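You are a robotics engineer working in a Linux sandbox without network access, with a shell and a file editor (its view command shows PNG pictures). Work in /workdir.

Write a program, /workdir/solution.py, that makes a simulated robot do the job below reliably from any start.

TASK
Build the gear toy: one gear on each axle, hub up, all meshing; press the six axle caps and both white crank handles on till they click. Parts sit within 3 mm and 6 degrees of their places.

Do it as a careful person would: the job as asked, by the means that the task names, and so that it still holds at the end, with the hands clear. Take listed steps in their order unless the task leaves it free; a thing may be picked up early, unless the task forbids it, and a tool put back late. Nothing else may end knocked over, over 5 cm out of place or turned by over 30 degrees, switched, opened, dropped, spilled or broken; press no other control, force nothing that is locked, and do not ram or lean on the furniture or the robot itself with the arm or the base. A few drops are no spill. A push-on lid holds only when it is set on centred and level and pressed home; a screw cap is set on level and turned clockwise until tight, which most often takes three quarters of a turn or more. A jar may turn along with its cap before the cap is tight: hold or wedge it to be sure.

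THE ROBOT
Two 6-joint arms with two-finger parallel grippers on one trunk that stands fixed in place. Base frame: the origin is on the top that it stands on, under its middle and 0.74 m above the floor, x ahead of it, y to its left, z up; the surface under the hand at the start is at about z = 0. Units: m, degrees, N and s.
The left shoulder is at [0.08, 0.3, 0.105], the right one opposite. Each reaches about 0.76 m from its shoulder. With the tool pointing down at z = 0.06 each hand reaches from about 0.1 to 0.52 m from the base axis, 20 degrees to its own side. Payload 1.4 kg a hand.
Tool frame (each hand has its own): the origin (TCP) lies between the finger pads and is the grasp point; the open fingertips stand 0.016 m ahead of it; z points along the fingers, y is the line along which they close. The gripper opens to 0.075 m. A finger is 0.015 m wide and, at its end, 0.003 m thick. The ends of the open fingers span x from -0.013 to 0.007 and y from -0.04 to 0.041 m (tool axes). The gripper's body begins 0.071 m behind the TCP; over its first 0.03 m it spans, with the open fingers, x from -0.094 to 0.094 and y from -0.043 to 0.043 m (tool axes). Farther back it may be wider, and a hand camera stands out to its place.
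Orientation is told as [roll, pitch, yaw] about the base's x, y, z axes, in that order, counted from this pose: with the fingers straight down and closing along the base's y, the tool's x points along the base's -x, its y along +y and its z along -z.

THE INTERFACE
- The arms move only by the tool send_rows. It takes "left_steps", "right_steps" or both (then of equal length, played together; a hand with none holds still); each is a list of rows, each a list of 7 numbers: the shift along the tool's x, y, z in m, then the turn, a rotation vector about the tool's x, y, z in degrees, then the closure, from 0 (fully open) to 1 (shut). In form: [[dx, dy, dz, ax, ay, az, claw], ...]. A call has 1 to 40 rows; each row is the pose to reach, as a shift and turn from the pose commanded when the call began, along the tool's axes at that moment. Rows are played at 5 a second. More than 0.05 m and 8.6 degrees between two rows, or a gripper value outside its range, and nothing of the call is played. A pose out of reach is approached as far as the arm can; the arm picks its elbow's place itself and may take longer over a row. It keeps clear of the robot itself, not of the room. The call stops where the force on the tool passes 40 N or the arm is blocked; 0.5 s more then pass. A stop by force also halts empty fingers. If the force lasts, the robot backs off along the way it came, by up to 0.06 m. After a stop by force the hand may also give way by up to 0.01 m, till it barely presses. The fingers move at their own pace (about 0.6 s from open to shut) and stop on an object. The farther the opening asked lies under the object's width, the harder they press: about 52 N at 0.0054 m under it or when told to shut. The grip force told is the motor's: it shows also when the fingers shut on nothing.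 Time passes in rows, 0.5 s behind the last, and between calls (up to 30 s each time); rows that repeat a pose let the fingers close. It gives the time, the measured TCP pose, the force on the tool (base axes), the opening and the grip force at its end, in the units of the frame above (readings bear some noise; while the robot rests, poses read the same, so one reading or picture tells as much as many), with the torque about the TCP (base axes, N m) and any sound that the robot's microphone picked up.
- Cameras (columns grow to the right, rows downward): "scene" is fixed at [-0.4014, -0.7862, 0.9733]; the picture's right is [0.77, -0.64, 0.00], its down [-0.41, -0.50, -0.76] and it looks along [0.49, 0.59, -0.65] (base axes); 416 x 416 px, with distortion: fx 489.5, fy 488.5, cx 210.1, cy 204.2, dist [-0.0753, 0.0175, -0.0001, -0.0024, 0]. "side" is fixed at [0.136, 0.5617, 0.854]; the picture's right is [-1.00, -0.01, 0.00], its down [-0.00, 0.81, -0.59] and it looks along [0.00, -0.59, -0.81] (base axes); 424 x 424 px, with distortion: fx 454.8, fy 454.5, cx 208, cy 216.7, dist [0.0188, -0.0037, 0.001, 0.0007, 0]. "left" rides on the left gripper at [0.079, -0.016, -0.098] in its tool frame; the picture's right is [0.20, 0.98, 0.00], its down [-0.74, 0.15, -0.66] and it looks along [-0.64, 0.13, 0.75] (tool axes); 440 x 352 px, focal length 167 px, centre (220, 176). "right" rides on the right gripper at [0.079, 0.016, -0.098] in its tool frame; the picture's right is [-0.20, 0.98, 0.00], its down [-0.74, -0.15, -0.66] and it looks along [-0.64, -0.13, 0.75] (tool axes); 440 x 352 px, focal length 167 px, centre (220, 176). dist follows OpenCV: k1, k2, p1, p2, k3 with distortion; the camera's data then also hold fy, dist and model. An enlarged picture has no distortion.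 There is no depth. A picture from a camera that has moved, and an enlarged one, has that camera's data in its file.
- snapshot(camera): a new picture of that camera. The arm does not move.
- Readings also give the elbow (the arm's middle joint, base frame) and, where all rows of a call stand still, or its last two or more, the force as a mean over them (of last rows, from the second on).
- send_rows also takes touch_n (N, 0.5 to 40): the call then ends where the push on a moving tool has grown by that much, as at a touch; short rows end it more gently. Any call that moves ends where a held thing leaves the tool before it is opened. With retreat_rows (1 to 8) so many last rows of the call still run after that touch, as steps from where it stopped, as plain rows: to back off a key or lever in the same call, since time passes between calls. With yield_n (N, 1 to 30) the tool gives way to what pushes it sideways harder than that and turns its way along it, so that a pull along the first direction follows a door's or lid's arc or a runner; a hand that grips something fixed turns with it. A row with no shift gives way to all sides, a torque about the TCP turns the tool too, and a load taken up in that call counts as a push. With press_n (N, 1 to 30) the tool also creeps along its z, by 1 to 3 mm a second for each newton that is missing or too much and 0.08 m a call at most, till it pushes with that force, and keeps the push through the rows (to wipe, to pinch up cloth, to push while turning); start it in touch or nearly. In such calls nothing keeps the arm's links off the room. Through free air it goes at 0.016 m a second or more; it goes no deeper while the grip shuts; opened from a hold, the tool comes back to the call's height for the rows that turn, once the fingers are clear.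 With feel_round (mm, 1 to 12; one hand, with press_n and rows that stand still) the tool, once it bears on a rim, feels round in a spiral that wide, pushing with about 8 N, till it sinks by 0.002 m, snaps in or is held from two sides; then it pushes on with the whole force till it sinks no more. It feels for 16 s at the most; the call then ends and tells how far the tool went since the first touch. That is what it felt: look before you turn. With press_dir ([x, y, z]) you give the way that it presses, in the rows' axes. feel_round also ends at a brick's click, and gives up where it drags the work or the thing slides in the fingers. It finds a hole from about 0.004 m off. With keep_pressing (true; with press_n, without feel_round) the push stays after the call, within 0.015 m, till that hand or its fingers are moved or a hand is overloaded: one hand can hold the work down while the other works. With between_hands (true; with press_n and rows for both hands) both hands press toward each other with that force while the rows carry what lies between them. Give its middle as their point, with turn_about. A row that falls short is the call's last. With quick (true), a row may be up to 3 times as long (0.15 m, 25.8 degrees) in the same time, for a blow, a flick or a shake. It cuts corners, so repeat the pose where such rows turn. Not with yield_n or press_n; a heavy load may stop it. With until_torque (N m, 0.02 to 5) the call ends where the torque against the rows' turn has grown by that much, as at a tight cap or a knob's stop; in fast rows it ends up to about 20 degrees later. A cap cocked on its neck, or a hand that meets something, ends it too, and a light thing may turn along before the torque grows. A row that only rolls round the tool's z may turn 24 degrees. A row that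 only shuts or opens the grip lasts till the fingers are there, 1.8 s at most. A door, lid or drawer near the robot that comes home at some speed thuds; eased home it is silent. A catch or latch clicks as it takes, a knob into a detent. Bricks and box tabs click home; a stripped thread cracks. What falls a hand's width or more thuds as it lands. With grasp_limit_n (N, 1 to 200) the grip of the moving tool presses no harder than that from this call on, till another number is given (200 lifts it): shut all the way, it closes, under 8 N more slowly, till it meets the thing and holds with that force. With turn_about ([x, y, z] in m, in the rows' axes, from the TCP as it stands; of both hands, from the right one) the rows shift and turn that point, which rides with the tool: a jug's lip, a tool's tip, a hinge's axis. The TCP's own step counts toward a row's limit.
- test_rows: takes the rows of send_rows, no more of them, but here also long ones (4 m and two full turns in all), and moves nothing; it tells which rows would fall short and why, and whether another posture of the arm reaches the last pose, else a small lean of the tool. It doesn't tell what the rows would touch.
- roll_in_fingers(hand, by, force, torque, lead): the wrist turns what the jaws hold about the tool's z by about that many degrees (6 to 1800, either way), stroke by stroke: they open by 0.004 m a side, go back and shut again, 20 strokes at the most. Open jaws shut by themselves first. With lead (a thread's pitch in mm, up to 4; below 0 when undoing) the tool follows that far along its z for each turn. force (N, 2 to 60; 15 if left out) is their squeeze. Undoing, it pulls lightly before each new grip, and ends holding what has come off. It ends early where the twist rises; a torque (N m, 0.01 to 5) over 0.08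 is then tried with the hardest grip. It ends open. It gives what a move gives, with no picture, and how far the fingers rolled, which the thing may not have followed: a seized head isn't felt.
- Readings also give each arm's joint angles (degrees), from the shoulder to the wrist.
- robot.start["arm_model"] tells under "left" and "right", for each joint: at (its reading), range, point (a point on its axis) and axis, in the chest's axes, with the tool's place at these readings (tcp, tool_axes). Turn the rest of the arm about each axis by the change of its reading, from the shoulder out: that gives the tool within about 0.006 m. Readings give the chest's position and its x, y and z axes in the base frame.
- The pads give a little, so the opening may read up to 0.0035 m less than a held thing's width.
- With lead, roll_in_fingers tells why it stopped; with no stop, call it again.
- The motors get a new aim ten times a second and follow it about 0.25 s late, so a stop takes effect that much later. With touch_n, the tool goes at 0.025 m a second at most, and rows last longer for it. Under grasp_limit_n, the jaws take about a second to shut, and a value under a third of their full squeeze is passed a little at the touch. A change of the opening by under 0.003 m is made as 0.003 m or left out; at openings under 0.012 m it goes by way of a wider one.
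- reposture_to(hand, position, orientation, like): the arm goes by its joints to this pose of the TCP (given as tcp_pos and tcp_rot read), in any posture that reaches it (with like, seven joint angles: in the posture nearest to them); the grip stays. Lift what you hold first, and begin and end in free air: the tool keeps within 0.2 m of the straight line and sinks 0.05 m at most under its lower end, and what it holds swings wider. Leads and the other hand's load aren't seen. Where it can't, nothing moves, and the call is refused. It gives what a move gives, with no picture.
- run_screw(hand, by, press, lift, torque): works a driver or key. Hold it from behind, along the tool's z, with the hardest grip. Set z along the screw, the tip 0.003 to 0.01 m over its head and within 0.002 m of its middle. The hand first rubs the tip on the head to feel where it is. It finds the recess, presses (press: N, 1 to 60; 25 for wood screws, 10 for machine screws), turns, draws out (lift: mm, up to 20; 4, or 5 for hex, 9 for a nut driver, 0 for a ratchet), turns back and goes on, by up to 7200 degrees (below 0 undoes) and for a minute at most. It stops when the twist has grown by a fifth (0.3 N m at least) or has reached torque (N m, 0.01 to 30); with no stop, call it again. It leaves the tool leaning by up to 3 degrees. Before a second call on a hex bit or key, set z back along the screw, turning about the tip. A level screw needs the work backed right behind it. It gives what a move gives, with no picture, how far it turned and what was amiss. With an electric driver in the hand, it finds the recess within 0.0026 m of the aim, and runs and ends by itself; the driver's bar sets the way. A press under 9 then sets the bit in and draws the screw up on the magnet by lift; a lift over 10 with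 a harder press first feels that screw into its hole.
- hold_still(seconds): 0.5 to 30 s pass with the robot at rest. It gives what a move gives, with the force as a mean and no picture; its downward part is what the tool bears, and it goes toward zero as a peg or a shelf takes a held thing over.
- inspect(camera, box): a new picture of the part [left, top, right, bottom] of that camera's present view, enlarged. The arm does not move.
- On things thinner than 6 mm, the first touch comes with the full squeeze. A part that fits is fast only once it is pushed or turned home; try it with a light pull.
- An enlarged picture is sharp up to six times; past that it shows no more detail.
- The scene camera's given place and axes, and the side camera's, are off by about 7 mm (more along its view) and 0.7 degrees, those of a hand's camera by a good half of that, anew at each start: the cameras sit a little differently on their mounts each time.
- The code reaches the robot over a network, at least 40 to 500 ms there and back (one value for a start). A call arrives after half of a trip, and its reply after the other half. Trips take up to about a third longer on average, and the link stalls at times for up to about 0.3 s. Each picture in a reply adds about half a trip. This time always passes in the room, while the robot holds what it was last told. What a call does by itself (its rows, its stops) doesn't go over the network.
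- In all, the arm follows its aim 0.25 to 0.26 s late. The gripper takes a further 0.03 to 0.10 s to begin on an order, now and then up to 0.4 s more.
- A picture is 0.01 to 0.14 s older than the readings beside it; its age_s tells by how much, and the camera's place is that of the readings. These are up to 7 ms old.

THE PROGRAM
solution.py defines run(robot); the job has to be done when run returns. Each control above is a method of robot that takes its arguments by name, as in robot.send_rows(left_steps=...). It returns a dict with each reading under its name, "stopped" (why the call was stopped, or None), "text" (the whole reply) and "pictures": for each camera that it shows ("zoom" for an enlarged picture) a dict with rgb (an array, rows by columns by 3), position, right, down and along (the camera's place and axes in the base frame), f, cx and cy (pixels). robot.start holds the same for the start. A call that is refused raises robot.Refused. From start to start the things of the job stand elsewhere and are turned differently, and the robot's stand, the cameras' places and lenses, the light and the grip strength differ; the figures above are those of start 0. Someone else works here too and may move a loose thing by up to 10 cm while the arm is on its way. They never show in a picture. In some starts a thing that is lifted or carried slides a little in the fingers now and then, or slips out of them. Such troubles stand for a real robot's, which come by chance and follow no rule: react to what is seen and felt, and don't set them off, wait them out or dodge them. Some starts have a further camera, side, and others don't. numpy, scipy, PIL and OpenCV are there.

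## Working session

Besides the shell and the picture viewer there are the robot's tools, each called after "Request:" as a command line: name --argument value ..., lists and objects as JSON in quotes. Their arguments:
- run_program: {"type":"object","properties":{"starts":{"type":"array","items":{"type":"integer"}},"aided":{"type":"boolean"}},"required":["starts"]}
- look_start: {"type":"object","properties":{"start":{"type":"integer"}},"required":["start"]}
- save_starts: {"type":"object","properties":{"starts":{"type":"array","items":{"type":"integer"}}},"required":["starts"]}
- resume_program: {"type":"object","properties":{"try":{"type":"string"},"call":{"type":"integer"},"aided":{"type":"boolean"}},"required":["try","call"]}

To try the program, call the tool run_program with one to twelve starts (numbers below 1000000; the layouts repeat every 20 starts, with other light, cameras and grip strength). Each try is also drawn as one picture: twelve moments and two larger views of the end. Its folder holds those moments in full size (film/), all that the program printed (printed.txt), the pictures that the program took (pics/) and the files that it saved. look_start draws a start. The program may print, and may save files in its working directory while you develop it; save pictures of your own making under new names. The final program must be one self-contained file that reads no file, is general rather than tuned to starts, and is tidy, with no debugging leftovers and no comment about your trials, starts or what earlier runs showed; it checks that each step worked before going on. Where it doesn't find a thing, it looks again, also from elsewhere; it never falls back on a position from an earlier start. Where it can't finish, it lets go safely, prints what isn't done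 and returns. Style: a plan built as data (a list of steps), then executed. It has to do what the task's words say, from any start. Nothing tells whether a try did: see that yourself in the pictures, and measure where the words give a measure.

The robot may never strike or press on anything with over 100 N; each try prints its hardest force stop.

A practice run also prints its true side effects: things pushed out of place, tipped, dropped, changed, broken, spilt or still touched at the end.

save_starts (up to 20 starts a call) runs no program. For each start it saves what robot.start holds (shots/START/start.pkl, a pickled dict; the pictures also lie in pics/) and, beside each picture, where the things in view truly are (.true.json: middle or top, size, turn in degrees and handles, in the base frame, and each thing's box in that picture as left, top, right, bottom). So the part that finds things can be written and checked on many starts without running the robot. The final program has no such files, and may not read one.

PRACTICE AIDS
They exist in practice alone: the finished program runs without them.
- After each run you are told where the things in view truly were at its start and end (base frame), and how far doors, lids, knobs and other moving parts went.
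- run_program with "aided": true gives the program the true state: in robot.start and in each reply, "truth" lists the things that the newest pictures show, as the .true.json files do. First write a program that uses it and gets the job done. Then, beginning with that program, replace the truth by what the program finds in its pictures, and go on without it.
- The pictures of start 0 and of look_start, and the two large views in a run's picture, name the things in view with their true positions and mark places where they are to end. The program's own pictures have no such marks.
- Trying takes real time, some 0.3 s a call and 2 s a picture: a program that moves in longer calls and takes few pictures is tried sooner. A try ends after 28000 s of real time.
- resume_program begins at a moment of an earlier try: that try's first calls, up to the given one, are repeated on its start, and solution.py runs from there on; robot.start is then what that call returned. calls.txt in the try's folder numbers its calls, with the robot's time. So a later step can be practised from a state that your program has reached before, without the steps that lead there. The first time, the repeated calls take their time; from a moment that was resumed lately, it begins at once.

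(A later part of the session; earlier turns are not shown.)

```bash
cd /workdir; python3 -c "
import json,pickle
for s in range(20):
    d=pickle.load(open(f'shots/{s}/start.pkl','rb'))
    t=json.load(open(f'shots/{s}/pics/000_scene.true.json'))
    print('START',s,list(d['pictures'].keys()), d['pictures']['scene']['position'], d['pictures']['scene']['f'],d['pictures']['scene']['rgb'].shape, d['pictures']['left']['f'], d['pictures']['left']['rgb'].shape)
    by={}
    for th in t['things']:
        by.setdefault(th['name'],[]).append(th)
    for n,l in by.items():
        print('   ',n,'; '.join('%s %s y%s t%s'%(','.join(str(int(round(1000*c))) for c in th.get('centre',[])),('d%d'%round(1000*th['size'][0]) if 'size' in th else th) if n!='axle cap' else '',th.get('yaw'),th.get('tilt')) for th in l))
" | cut -c1-260
```

```text
START 0 ['scene', 'right', 'left', 'side'] [-0.4014 -0.7862  0.9733] 489.5 (416, 416, 3) 166.9 (352, 440, 3)
    gear toy base 340,-40,37 d324 y-90.0 t0
    toy gear 425,-328,22 d78 y0.0 t0; 275,170,22 d38 y-40.0 t0; 266,-251,22 d54 y-24.0 t0; 397,285,22 d70 y-106.0 t0; 255,-361,22 d46 y138.0 t0; 300,270,22 d62 y160.0 t0
    axle cap 212,226,16  y139.0 t0; 152,49,7  y-131.0 t0; 93,9,7  y107.0 t0; 113,-109,7  y41.0 t0; 43,-152,7  y62.0 t0; 132,13,7  y53.0 t180
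    crank handle 541,-192,7 d14 y155.0 t88; 420,-252,16 d14 y103.0 t88
    folded red t-shirt 280,485,31 d189 y-89.0 t0
START 1 ['scene', 'right', 'left', 'side'] [-0.2516 -0.9669  0.7793] 509.1 (416, 416, 3) 166.9 (352, 440, 3)
    gear toy base 340,60,37 d324 y-90.0 t0
    toy gear 441,-235,22 d78 y127.0 t0; 314,266,22 d38 y39.0 t0; 275,-160,22 d54 y10.0 t0; 389,414,22 d70 y-179.0 t0; 338,-340,18 d46 y-152.0 t13; 270,365,22 d62 y-126.0 t0
    axle cap 199,261,16  y77.0 t0; 125,219,7  y30.0 t0; 125,15,7  y161.0 t0; 232,-26,16  y88.0 t0; 183,-70,16  y43.0 t0; 195,-27,16  y-141.0 t0
    crank handle 464,65,16 d14 y20.0 t89; 543,0,7 d14 y-3.0 t88
    blue t-shirt 314,-483,32 {'name': 'blue t-shirt', 'centre': [0.314, -0.483, 0.032], 'corners': [[0.197, -0.531, 0.008], [0.28, -0.582, 0.002], [0.414, -0.412, 0.004], [0.365, -0.382, 0.004]], 'top_z': 0.111, 'own_corners': [[0.309, -0.404, 0.001], [0.319, 
START 2 ['scene', 'right', 'left', 'side'] [-0.1022  0.3718  0.9258] 419.1 (416, 416, 3) 166.9 (352, 440, 3)
    gear toy base 340,-40,37 d324 y-90.0 t0
    toy gear 489,-300,20 d78 y-95.0 t10; 300,161,22 d38 y-153.0 t0; 275,-260,22 d54 y10.0 t0; 401,282,22 d70 y91.0 t0; 231,-359,22 d46 y111.0 t0; 284,322,22 d62 y-12.0 t0
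    axle cap 189,95,16  y175.0 t0; 221,229,16  y-83.0 t0; 185,-113,16  y30.0 t0; 203,-53,16  y-32.0 t0; 240,-78,16  y-75.0 t0; 157,-204,12  y89.0 t40
    crank handle 547,35,7 d14 y-179.0 t88; 435,99,16 d14 y-132.0 t88
    folded red t-shirt 280,485,31 d189 y-89.0 t0
START 3 ['scene', 'right', 'left', 'side'] [0.4347 0.2247 1.0391] 444.7 (416, 416, 3) 166.9 (352, 440, 3)
    gear toy base 390,-90,37 d324 y-90.0 t0
    toy gear 506,-362,22 d78 y36.0 t0; 368,131,22 d38 y-35.0 t0; 325,-310,22 d54 y10.0 t0; 480,185,22 d70 y29.0 t0; 353,-432,22 d46 y168.0 t0; 344,256,22 d62 y-39.0 t0
    axle cap 271,265,16  y103.0 t0; 204,103,11  y-51.0 t31; 218,-196,16  y-12.0 t0; 219,-132,16  y162.0 t0; 237,-71,16  y-1.0 t0; 284,-79,16  y72.0 t0
    crank handle 490,-37,16 d14 y1.0 t89; 522,-16,15 d14 y-90.0 t88
    folded red t-shirt 330,435,31 d189 y-89.0 t0
START 4 ['scene', 'right', 'left', 'side'] [0.0522 0.5264 0.9085] 416.3 (416, 416, 3) 166.9 (352, 440, 3)
    gear toy base 439,-87,36 d324 y-179.0 t1
    toy gear 417,-302,22 d78 y89.0 t0; 316,172,22 d38 y-27.0 t0; 325,-210,22 d54 y10.0 t0; 428,273,22 d70 y3.0 t0; 264,-284,22 d46 y2.0 t0; 422,382,22 d62 y178.0 t0
    axle cap 219,134,16  y1.0 t0; 227,250,16  y175.0 t0; 168,-49,7  y-28.0 t0; 231,3,16  y71.0 t0; 245,-65,16  y-113.0 t0; 293,9,16  y-179.0 t0
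    crank handle 548,50,7 d14 y1.0 t89; 379,-184,16 d14 y-167.0 t89
    blue t-shirt 364,-533,32 {'name': 'blue t-shirt', 'centre': [0.364, -0.533, 0.032], 'corners': [[0.247, -0.581, 0.008], [0.33, -0.632, 0.002], [0.464, -0.462, 0.004], [0.415, -0.432, 0.004]], 'top_z': 0.111, 'own_corners': [[0.359, -0.454, 0.001], [0.369, 
START 5 ['scene', 'right', 'left', 'side'] [-0.5001 -0.5689  1.1024] 490.7 (416, 416, 3) 166.9 (352, 440, 3)
    gear toy base 340,-40,37 d324 y-90.0 t0
    toy gear 416,-387,22 d78 y11.0 t0; 482,-18,20 d38 y-127.0 t25; 404,-259,22 d54 y10.0 t0; 483,224,20 d70 y173.0 t13; 241,-396,22 d46 y169.0 t0; 354,304,22 d62 y151.0 t0
    axle cap 184,193,16  y-33.0 t0; 111,86,7  y145.0 t0; 134,-120,7  y-112.0 t180; 241,-136,16  y-103.0 t0; 195,-5,16  y110.0 t0; 200,-195,16  y-71.0 t0
    crank handle 491,143,11 d14 y-72.0 t103; 465,-122,16 d14 y-178.0 t89
    folded red t-shirt 280,485,31 d189 y-89.0 t0
START 6 ['scene', 'right', 'left', 'side'] [0.051  0.0194 1.0624] 422.3 (416, 416, 3) 166.9 (352, 440, 3)
    gear toy base 390,10,37 d324 y-90.0 t0
    toy gear 469,-282,22 d78 y-127.0 t0; 524,147,22 d38 y98.0 t0; 515,-166,22 d54 y-120.0 t0; 425,339,22 d70 y86.0 t0; 282,-295,22 d46 y-162.0 t0; 330,324,22 d62 y-82.0 t0
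    axle cap 217,117,16  y10.0 t0; 217,244,16  y156.0 t0; 222,-156,16  y70.0 t0; 159,-3,7  y-102.0 t0; 203,32,7  y-120.0 t0; 157,-120,7  y101.0 t0
    crank handle 566,-63,7 d14 y154.0 t89; 508,45,16 d14 y70.0 t88
    blue t-shirt 364,-533,32 {'name': 'blue t-shirt', 'centre': [0.364, -0.533, 0.032], 'corners': [[0.247, -0.581, 0.008], [0.33, -0.632, 0.002], [0.464, -0.462, 0.004], [0.415, -0.432, 0.004]], 'top_z': 0.111, 'own_corners': [[0.359, -0.454, 0.001], [0.369, 
START 7 ['scene', 'right', 'left', 'side'] [-0.0758  0.5817  0.828 ] 431.1 (416, 416, 3) 166.9 (352, 440, 3)
    gear toy base 340,10,37 d324 y-90.0 t0
    toy gear 396,-288,22 d78 y119.0 t0; 275,220,22 d38 y-40.0 t0; 467,-192,22 d54 y179.0 t0; 395,367,22 d70 y-79.0 t0; 283,-314,22 d46 y7.0 t0; 398,244,22 d62 y-146.0 t0
    axle cap 125,66,7  y17.0 t0; 196,270,16  y72.0 t0; 183,15,16  y-57.0 t0; 89,-49,7  y38.0 t0; 221,54,16  y95.0 t0; 151,-123,7  y23.0 t0
    crank handle 532,203,7 d14 y5.0 t88; 497,55,7 d14 y-14.0 t89
    blue t-shirt 314,-533,32 {'name': 'blue t-shirt', 'centre': [0.314, -0.533, 0.032], 'corners': [[0.197, -0.581, 0.008], [0.28, -0.632, 0.002], [0.414, -0.462, 0.004], [0.365, -0.432, 0.004]], 'top_z': 0.111, 'own_corners': [[0.309, -0.454, 0.001], [0.319, 
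START 8 ['scene', 'right', 'left', 'side'] [-0.4453 -0.7346  0.9743] 495.2 (416, 416, 3) 166.9 (352, 440, 3)
    gear toy base 390,-40,37 d324 y-90.0 t0
    toy gear 505,-355,22 d78 y80.0 t0; 532,121,20 d38 y-135.0 t25; 356,-252,22 d54 y-97.0 t0; 500,274,22 d70 y-121.0 t0; 300,-352,22 d46 y36.0 t0; 342,249,22 d62 y-81.0 t0
    axle cap 218,188,16  y123.0 t0; 271,168,16  y-85.0 t0; 235,-73,16  y122.0 t0; 163,-48,7  y-69.0 t0; 234,-230,16  y138.0 t0; 219,-128,16  y-146.0 t0
    crank handle 419,151,16 d14 y-159.0 t88; 514,-105,16 d14 y-73.0 t88
    folded red t-shirt 330,485,31 d189 y-89.0 t0
START 9 ['scene', 'right', 'left', 'side'] [-0.2599 -0.6595  1.1481] 518.6 (416, 416, 3) 166.9 (352, 440, 3)
    gear toy base 354,-10,37 d324 y92.0 t0
    toy gear 462,-334,22 d78 y-176.0 t0; 484,137,19 d38 y32.0 t23; 275,-260,22 d54 y10.0 t0; 452,224,22 d70 y-93.0 t0; 290,-358,22 d46 y-67.0 t0; 329,270,22 d62 y108.0 t0
    axle cap 189,218,16  y98.0 t0; 199,142,16  y60.0 t0; 197,-113,16  y-91.0 t0; 97,-54,7  y-169.0 t0; 137,-50,7  y135.0 t180; 53,-105,7  y57.0 t0
    crank handle 484,-92,7 d14 y0.0 t89; 469,-231,15 d14 y-85.0 t88
    folded red t-shirt 280,485,31 d189 y-89.0 t0
START 10 ['scene', 'right', 'left', 'side'] [-0.287  -0.4754  0.6995] 422.5 (416, 416, 3) 166.9 (352, 440, 3)
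    gear toy base 342,-31,37 d324 y-90.0 t0
    toy gear 397,-266,22 d78 y-90.0 t0; 451,107,22 d38 y161.0 t0; 277,-251,22 d54 y10.0 t0; 453,274,22 d70 y61.0 t0; 276,-328,22 d46 y119.0 t0; 314,202,22 d62 y64.0 t0
    axle cap 153,92,7  y-127.0 t0; 231,261,16  y79.0 t0; 193,-69,16  y69.0 t0; 132,-111,7  y13.0 t0; 233,-70,16  y82.0 t0; 216,-212,16  y-19.0 t0
    crank handle 459,179,16 d14 y43.0 t88; 493,-100,7 d14 y17.0 t89
    folded red t-shirt 280,485,31 d189 y-89.0 t0
START 11 ['scene', 'right', 'left', 'side'] [-0.2079  0.6342  1.0999] 518.6 (416, 416, 3) 166.9 (352, 440, 3)
    gear toy base 389,75,37 d324 y-89.0 t0
    toy gear 429,-218,22 d78 y-22.0 t0; 320,283,22 d38 y-39.0 t0; 329,-147,22 d54 y11.0 t0; 526,307,21 d70 y50.0 t13; 327,-267,22 d46 y52.0 t0; 389,393,22 d62 y155.0 t0
    axle cap 276,335,16  y-46.0 t0; 233,185,16  y147.0 t0; 295,38,16  y-102.0 t0; 266,-81,16  y88.0 t0; 221,107,16  y82.0 t0; 226,-19,16  y-49.0 t0
    crank handle 494,133,16 d14 y-49.0 t89; 566,-121,7 d14 y146.0 t88
    blue t-shirt 364,-483,32 {'name': 'blue t-shirt', 'centre': [0.364, -0.483, 0.032], 'corners': [[0.247, -0.531, 0.008], [0.33, -0.582, 0.002], [0.464, -0.412, 0.004], [0.415, -0.382, 0.004]], 'top_z': 0.111, 'own_corners': [[0.359, -0.404, 0.001], [0.369, 
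START 12 ['scene', 'right', 'left', 'side'] [-0.104  -0.8769  1.0665] 518.6 (416, 416, 3) 166.9 (352, 440, 3)
    gear toy base 340,-40,37 d324 y-90.0 t0
    toy gear 487,-305,20 d78 y-38.0 t10; 290,161,22 d38 y58.0 t0; 302,-247,22 d54 y10.0 t0; 390,200,22 d70 y60.0 t0; 274,-456,13 d46 y93.0 t0; 328,316,22 d62 y92.0 t0
    axle cap 231,143,16  y71.0 t0; 173,97,16  y-121.0 t0; 180,-228,16  y-43.0 t0; 133,-76,7  y102.0 t180; 135,-138,7  y-105.0 t180; 124,-3,9  y-100.0 t90
    crank handle 489,-76,11 d14 y91.0 t106; 462,-211,16 d14 y127.0 t88
    folded red t-shirt 280,485,31 d189 y-89.0 t0
START 13 ['scene', 'right', 'left', 'side'] [-0.4934 -0.8021  0.8722] 518.6 (416, 416, 3) 166.9 (352, 440, 3)
    gear toy base 400,-97,37 d324 y-91.0 t0
    toy gear 527,-377,22 d78 y-32.0 t0; 338,114,22 d38 y-41.0 t0; 519,-234,22 d54 y55.0 t0; 533,188,22 d70 y68.0 t0; 356,-484,20 d46 y30.0 t21; 424,255,22 d62 y-55.0 t0
    axle cap 204,118,7  y45.0 t0; 266,160,16  y-131.0 t0; 248,-267,16  y118.0 t0; 285,-87,16  y175.0 t0; 233,-119,16  y-138.0 t0; 132,-143,7  y-133.0 t0
    crank handle 487,-119,16 d14 y61.0 t88; 418,-297,16 d14 y-90.0 t88
    folded red t-shirt 330,435,31 d189 y-89.0 t0
START 14 ['scene', 'right', 'left', 'side'] [0.4275 0.0452 1.0723] 373.4 (416, 416, 3) 166.9 (352, 440, 3)
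    gear toy base 340,-40,37 d324 y-90.0 t0
    toy gear 488,-272,20 d78 y67.0 t10; 275,170,22 d38 y-40.0 t0; 335,-258,22 d54 y95.0 t0; 485,209,20 d70 y115.0 t12; 246,-374,22 d46 y135.0 t0; 272,325,22 d62 y177.0 t0
    axle cap 133,97,7  y121.0 t0; 229,-238,16  y92.0 t0; 151,-123,7  y79.0 t0; 156,-33,11  y-13.0 t40; 206,-201,16  y-172.0 t0; 198,-56,16  y-150.0 t0
    crank handle 453,-148,16 d14 y97.0 t88; 469,-113,16 d14 y-178.0 t89
    folded red t-shirt 280,485,31 d189 y-89.0 t0
START 15 ['scene', 'right', 'left', 'side'] [-0.2986  0.5941  0.6676] 389.8 (416, 416, 3) 166.9 (352, 440, 3)
    gear toy base 389,69,37 d324 y-91.0 t0
    toy gear 423,-259,22 d78 y25.0 t0; 327,279,22 d38 y-41.0 t0; 320,-150,22 d54 y9.0 t0; 515,376,22 d70 y166.0 t0; 302,-292,22 d46 y15.0 t0; 326,415,22 d62 y-128.0 t0
    axle cap 243,271,16  y86.0 t0; 182,221,7  y-1.0 t180; 192,-47,9  y81.0 t113; 183,-15,7  y-43.0 t180; 255,-13,16  y-26.0 t0; 280,29,16  y-76.0 t0
    crank handle 397,275,16 d14 y-30.0 t88; 533,-39,7 d14 y1.0 t89
    blue t-shirt 364,-483,32 {'name': 'blue t-shirt', 'centre': [0.364, -0.483, 0.032], 'corners': [[0.247, -0.531, 0.008], [0.33, -0.582, 0.002], [0.464, -0.412, 0.004], [0.415, -0.382, 0.004]], 'top_z': 0.111, 'own_corners': [[0.359, -0.404, 0.001], [0.369, 
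START 16 ['scene', 'right', 'left', 'side'] [-0.6047  0.6586  0.8287] 518.6 (416, 416, 3) 166.9 (352, 440, 3)
    gear toy base 390,60,37 d324 y-90.0 t0
    toy gear 412,-323,22 d78 y-104.0 t13; 354,273,22 d38 y105.0 t0; 325,-160,22 d54 y10.0 t0; 489,290,22 d70 y-81.0 t0; 325,-243,22 d46 y-13.0 t0; 415,400,22 d62 y-58.0 t0
    axle cap 217,182,16  y-107.0 t0; 265,305,16  y-115.0 t0; 178,99,9  y73.0 t90; 237,-88,16  y-172.0 t0; 183,-26,7  y-164.0 t0; 233,46,16  y-143.0 t0
    crank handle 576,74,7 d14 y-25.0 t88; 511,193,16 d14 y-12.0 t88
    blue t-shirt 364,-483,32 {'name': 'blue t-shirt', 'centre': [0.364, -0.483, 0.032], 'corners': [[0.247, -0.531, 0.008], [0.33, -0.582, 0.002], [0.464, -0.412, 0.004], [0.415, -0.382, 0.004]], 'top_z': 0.111, 'own_corners': [[0.359, -0.404, 0.001], [0.369, 
START 17 ['scene', 'right', 'left', 'side'] [-0.2457 -0.5111  0.8158] 420.0 (416, 416, 3) 166.9 (352, 440, 3)
    gear toy base 403,-80,37 d324 y-90.0 t0
    toy gear 486,-369,22 d78 y-3.0 t0; 340,131,22 d38 y-40.0 t0; 383,-292,22 d54 y-94.0 t0; 477,250,22 d70 y168.0 t0; 329,-508,13 d46 y-179.0 t0; 363,261,22 d62 y77.0 t0
    axle cap 146,36,7  y45.0 t0; 161,-30,7  y65.0 t0; 255,-93,16  y-4.0 t0; 301,-171,16  y-69.0 t0; 156,-126,7  y-106.0 t0; 168,-188,7  y153.0 t0
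    crank handle 491,-88,16 d14 y86.0 t88; 508,-295,16 d14 y-77.0 t88
    folded red t-shirt 330,435,31 d189 y-89.0 t0
START 18 ['scene', 'right', 'left', 'side'] [-0.1595 -0.7832  0.9888] 499.1 (416, 416, 3) 166.9 (352, 440, 3)
    gear toy base 510,78,36 d324 y169.0 t1
    toy gear 520,-275,22 d78 y81.0 t0; 325,220,22 d38 y-40.0 t0; 475,-130,22 d54 y97.0 t0; 508,323,22 d70 y-130.0 t0; 337,-350,22 d46 y-21.0 t0; 320,341,22 d62 y-141.0 t0
    axle cap 229,229,16  y120.0 t0; 234,71,16  y31.0 t0; 221,-123,16  y-7.0 t0; 144,-12,7  y50.0 t0; 286,-105,16  y-104.0 t0; 264,21,16  y124.0 t0
    crank handle 502,-51,16 d14 y-172.0 t89; 533,-93,13 d14 y32.0 t110
    blue t-shirt 364,-533,32 {'name': 'blue t-shirt', 'centre': [0.364, -0.533, 0.032], 'corners': [[0.247, -0.581, 0.008], [0.33, -0.632, 0.002], [0.464, -0.462, 0.004], [0.415, -0.432, 0.004]], 'top_z': 0.111, 'own_corners': [[0.359, -0.454, 0.001], [0.369, 
START 19 ['scene', 'right', 'left', 'side'] [-0.1653 -0.6028  0.6597] 417.6 (416, 416, 3) 166.9 (352, 440, 3)
    gear toy base 340,60,37 d324 y-90.0 t0
    toy gear 379,-273,22 d78 y-59.0 t0; 275,270,22 d38 y-40.0 t0; 275,-160,22 d54 y10.0 t0; 445,300,22 d70 y-8.0 t0; 243,-315,22 d46 y-4.0 t0; 349,407,22 d62 y-107.0 t0
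    axle cap 188,324,16  y30.0 t0; 111,129,7  y10.0 t0; 220,-114,16  y-176.0 t0; 104,8,7  y-64.0 t0; 192,98,16  y157.0 t0; 154,-13,7  y101.0 t0
    crank handle 465,184,16 d14 y177.0 t88; 463,-148,15 d14 y-112.0 t88
    blue t-shirt 314,-483,32 {'name': 'blue t-shirt', 'centre': [0.314, -0.483, 0.032], 'corners': [[0.197, -0.531, 0.008], [0.28, -0.582, 0.002], [0.414, -0.412, 0.004], [0.365, -0.382, 0.004]], 'top_z': 0.111, 'own_corners': [[0.309, -0.404, 0.001], [0.319, 
```

View /workdir/view/scene_0.png

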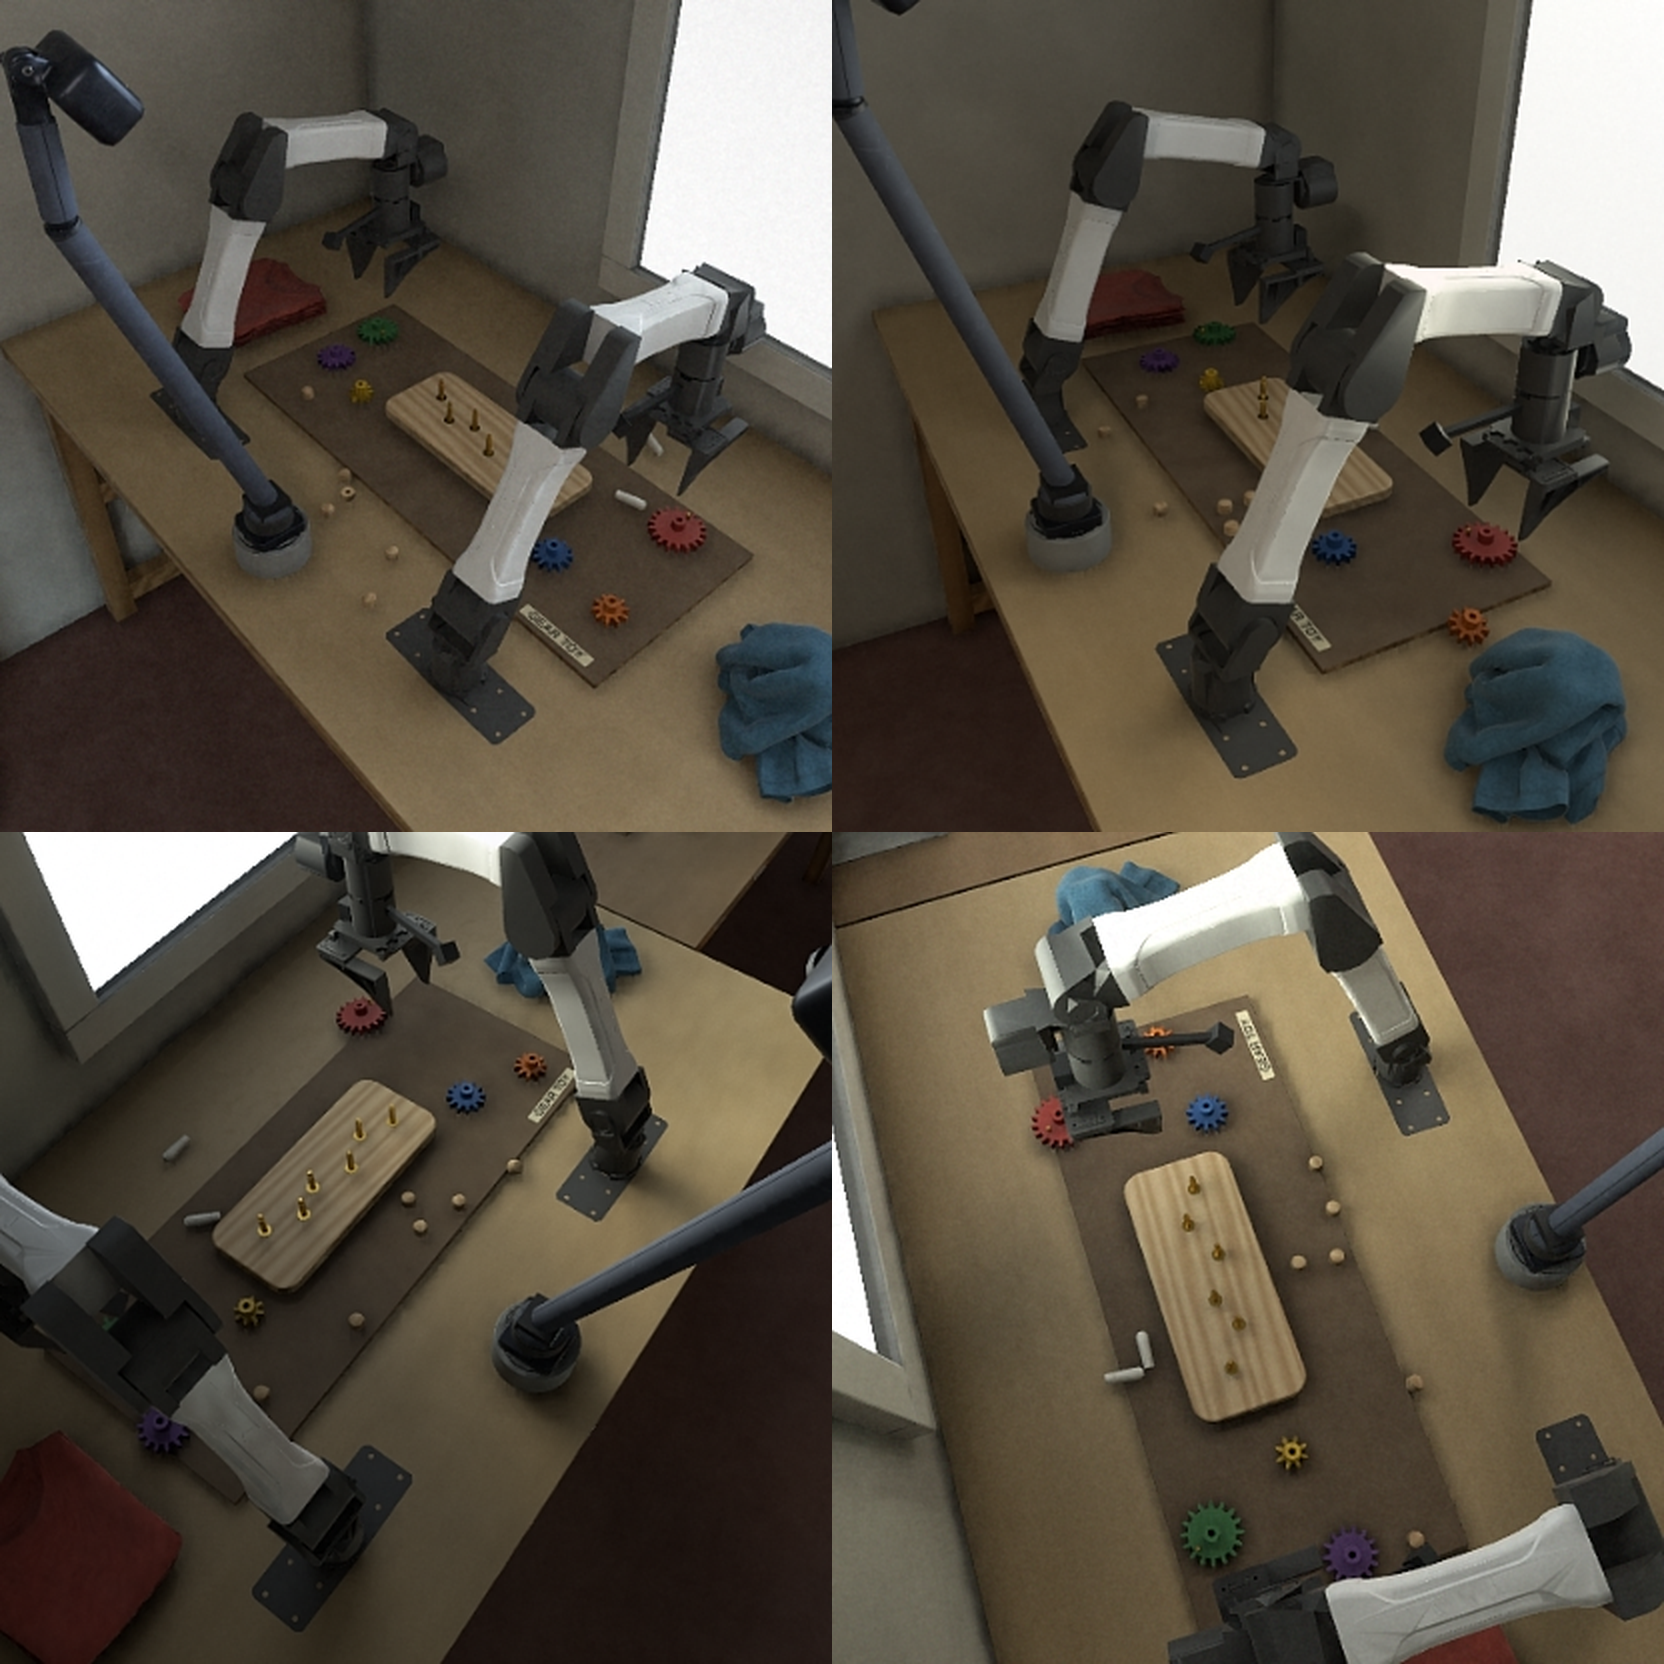

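View /workdir/view/side_0.png

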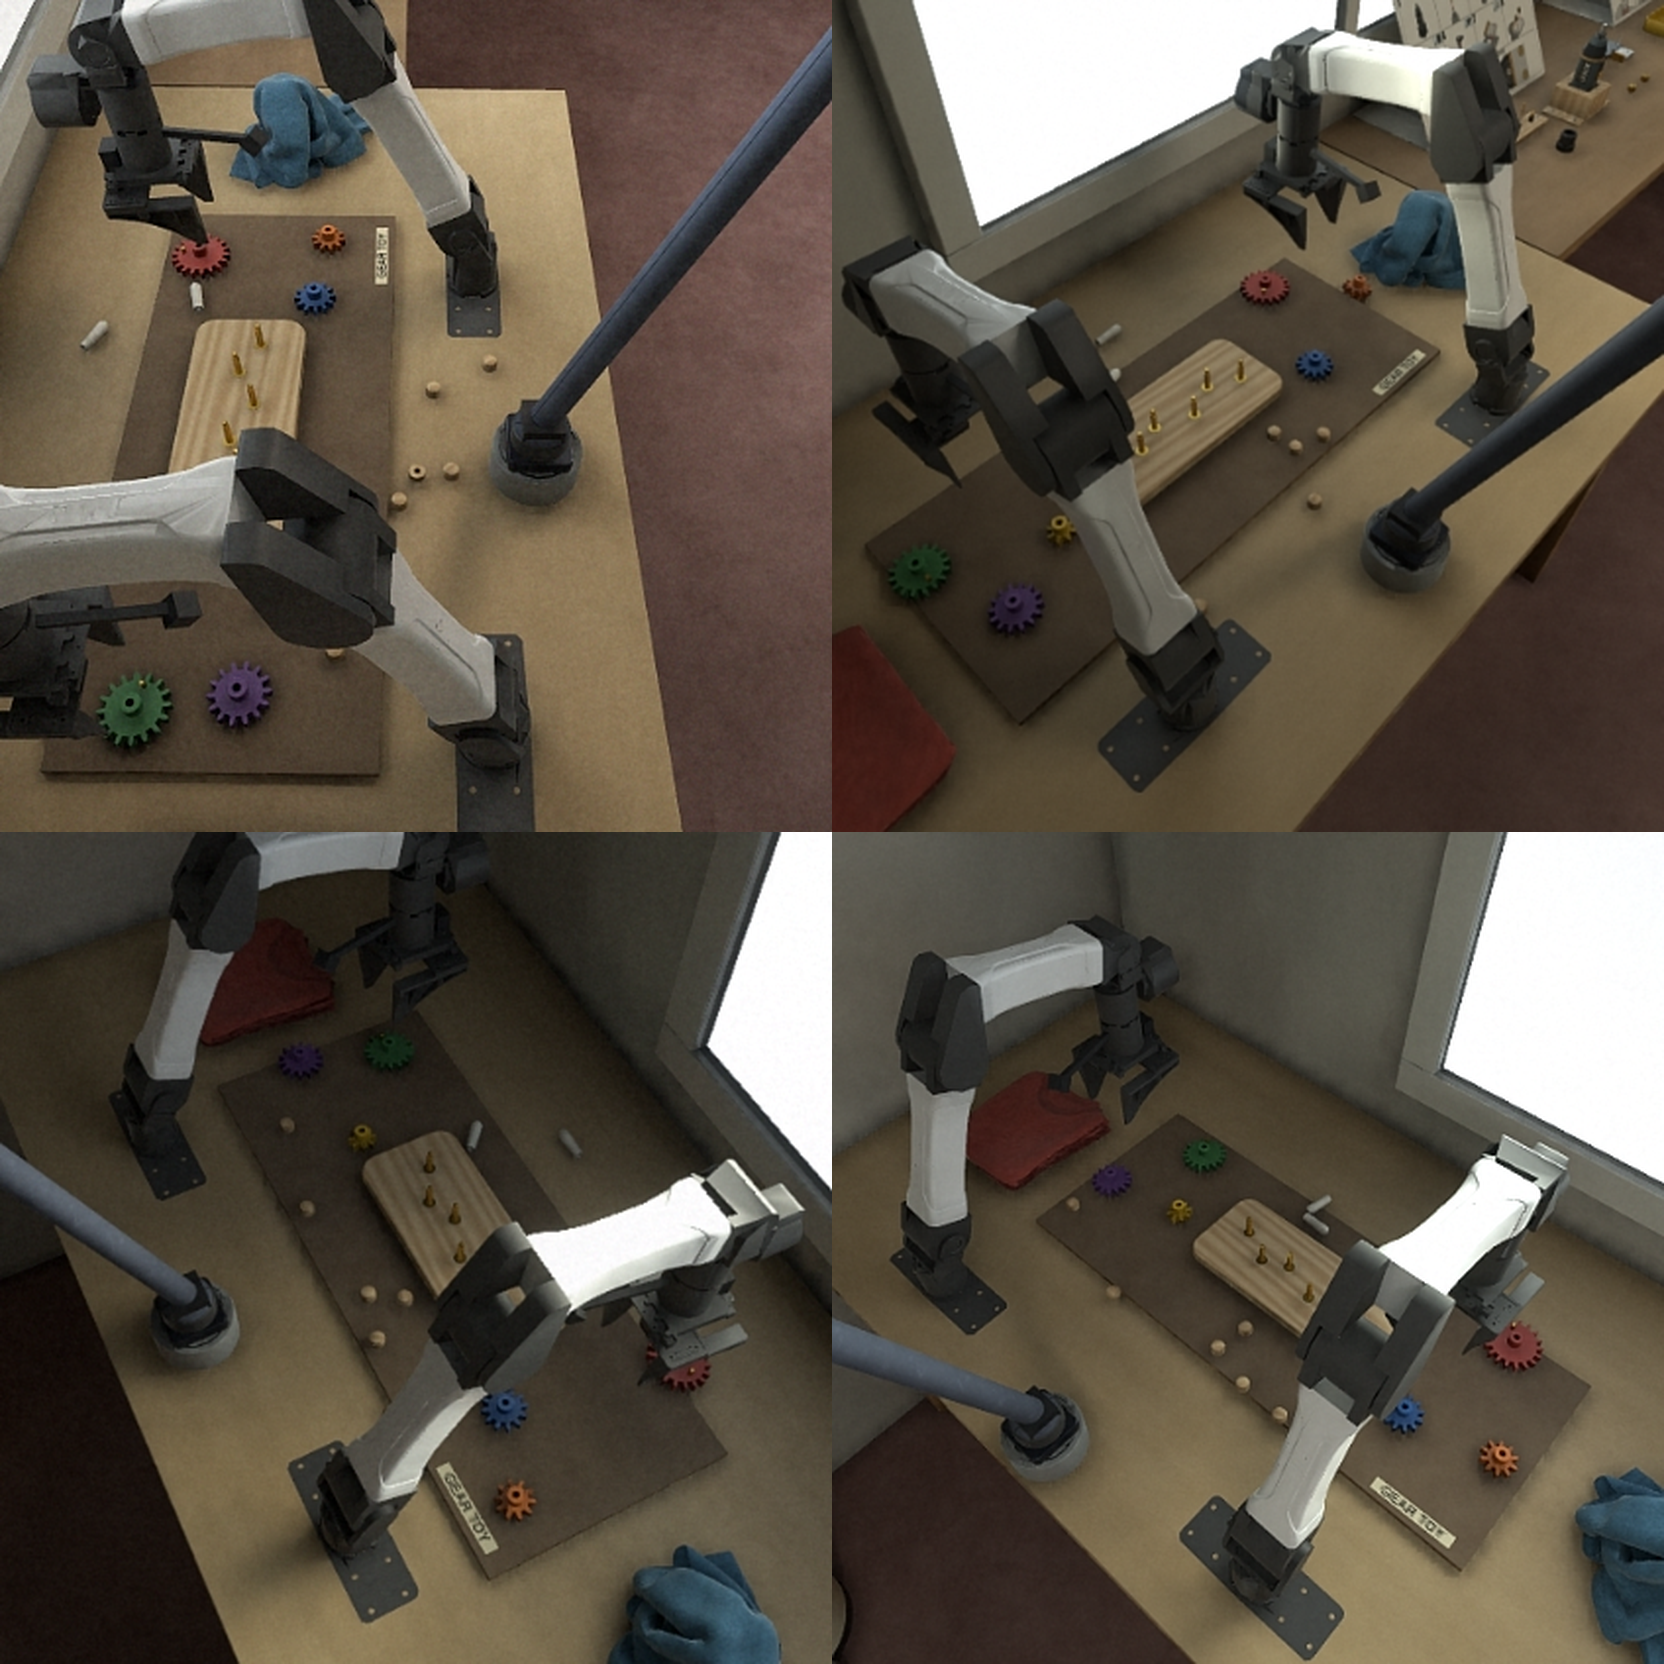

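Request:
look_start --start 4

```text
time: 0.0
left_tcp_pos: [0.3965, 0.2951, 0.1137]
left_tcp_rot: [-0.5, 1.1, 0.1]
left_wrist_force: [1.0, 0.4, -0.1]
left_wrist_torque: [-0.01, 0.02, -0.03]
left_finger_gap: 0.0751
left_grasp_force: 0.0
left_joint angles: [0.5, 25.3, 0.0, 76.3, 79.5, 89.5, 0.6]
left_elbow: [0.1932, 0.2991, 0.3442]
right_tcp_pos: [0.398, -0.2957, 0.1197]
right_tcp_rot: [0.4, 1.6, -0.2]
right_wrist_force: [-0.4, 0.8, -0.2]
right_wrist_torque: [0.02, 0.02, 0.0]
right_finger_gap: 0.0751
right_grasp_force: 0.0
right_joint angles: [0.4, 26.3, 0.0, 73.7, 81.7, 89.6, 0.6]
right_elbow: [0.1969, -0.2989, 0.3418]
chest position: [-0.0001, 0.0, 0.105]
chest axes: [[1.0, 0.0, 0.0], [0.0, 1.0, 0.0], [0.0, 0.0, 1.0]]
pictures: runs/002_start4/pics/000_scene.png, runs/002_start4/pics/000_right.png, runs/002_start4/pics/000_left.png, runs/002_start4/pics/000_side.png
```

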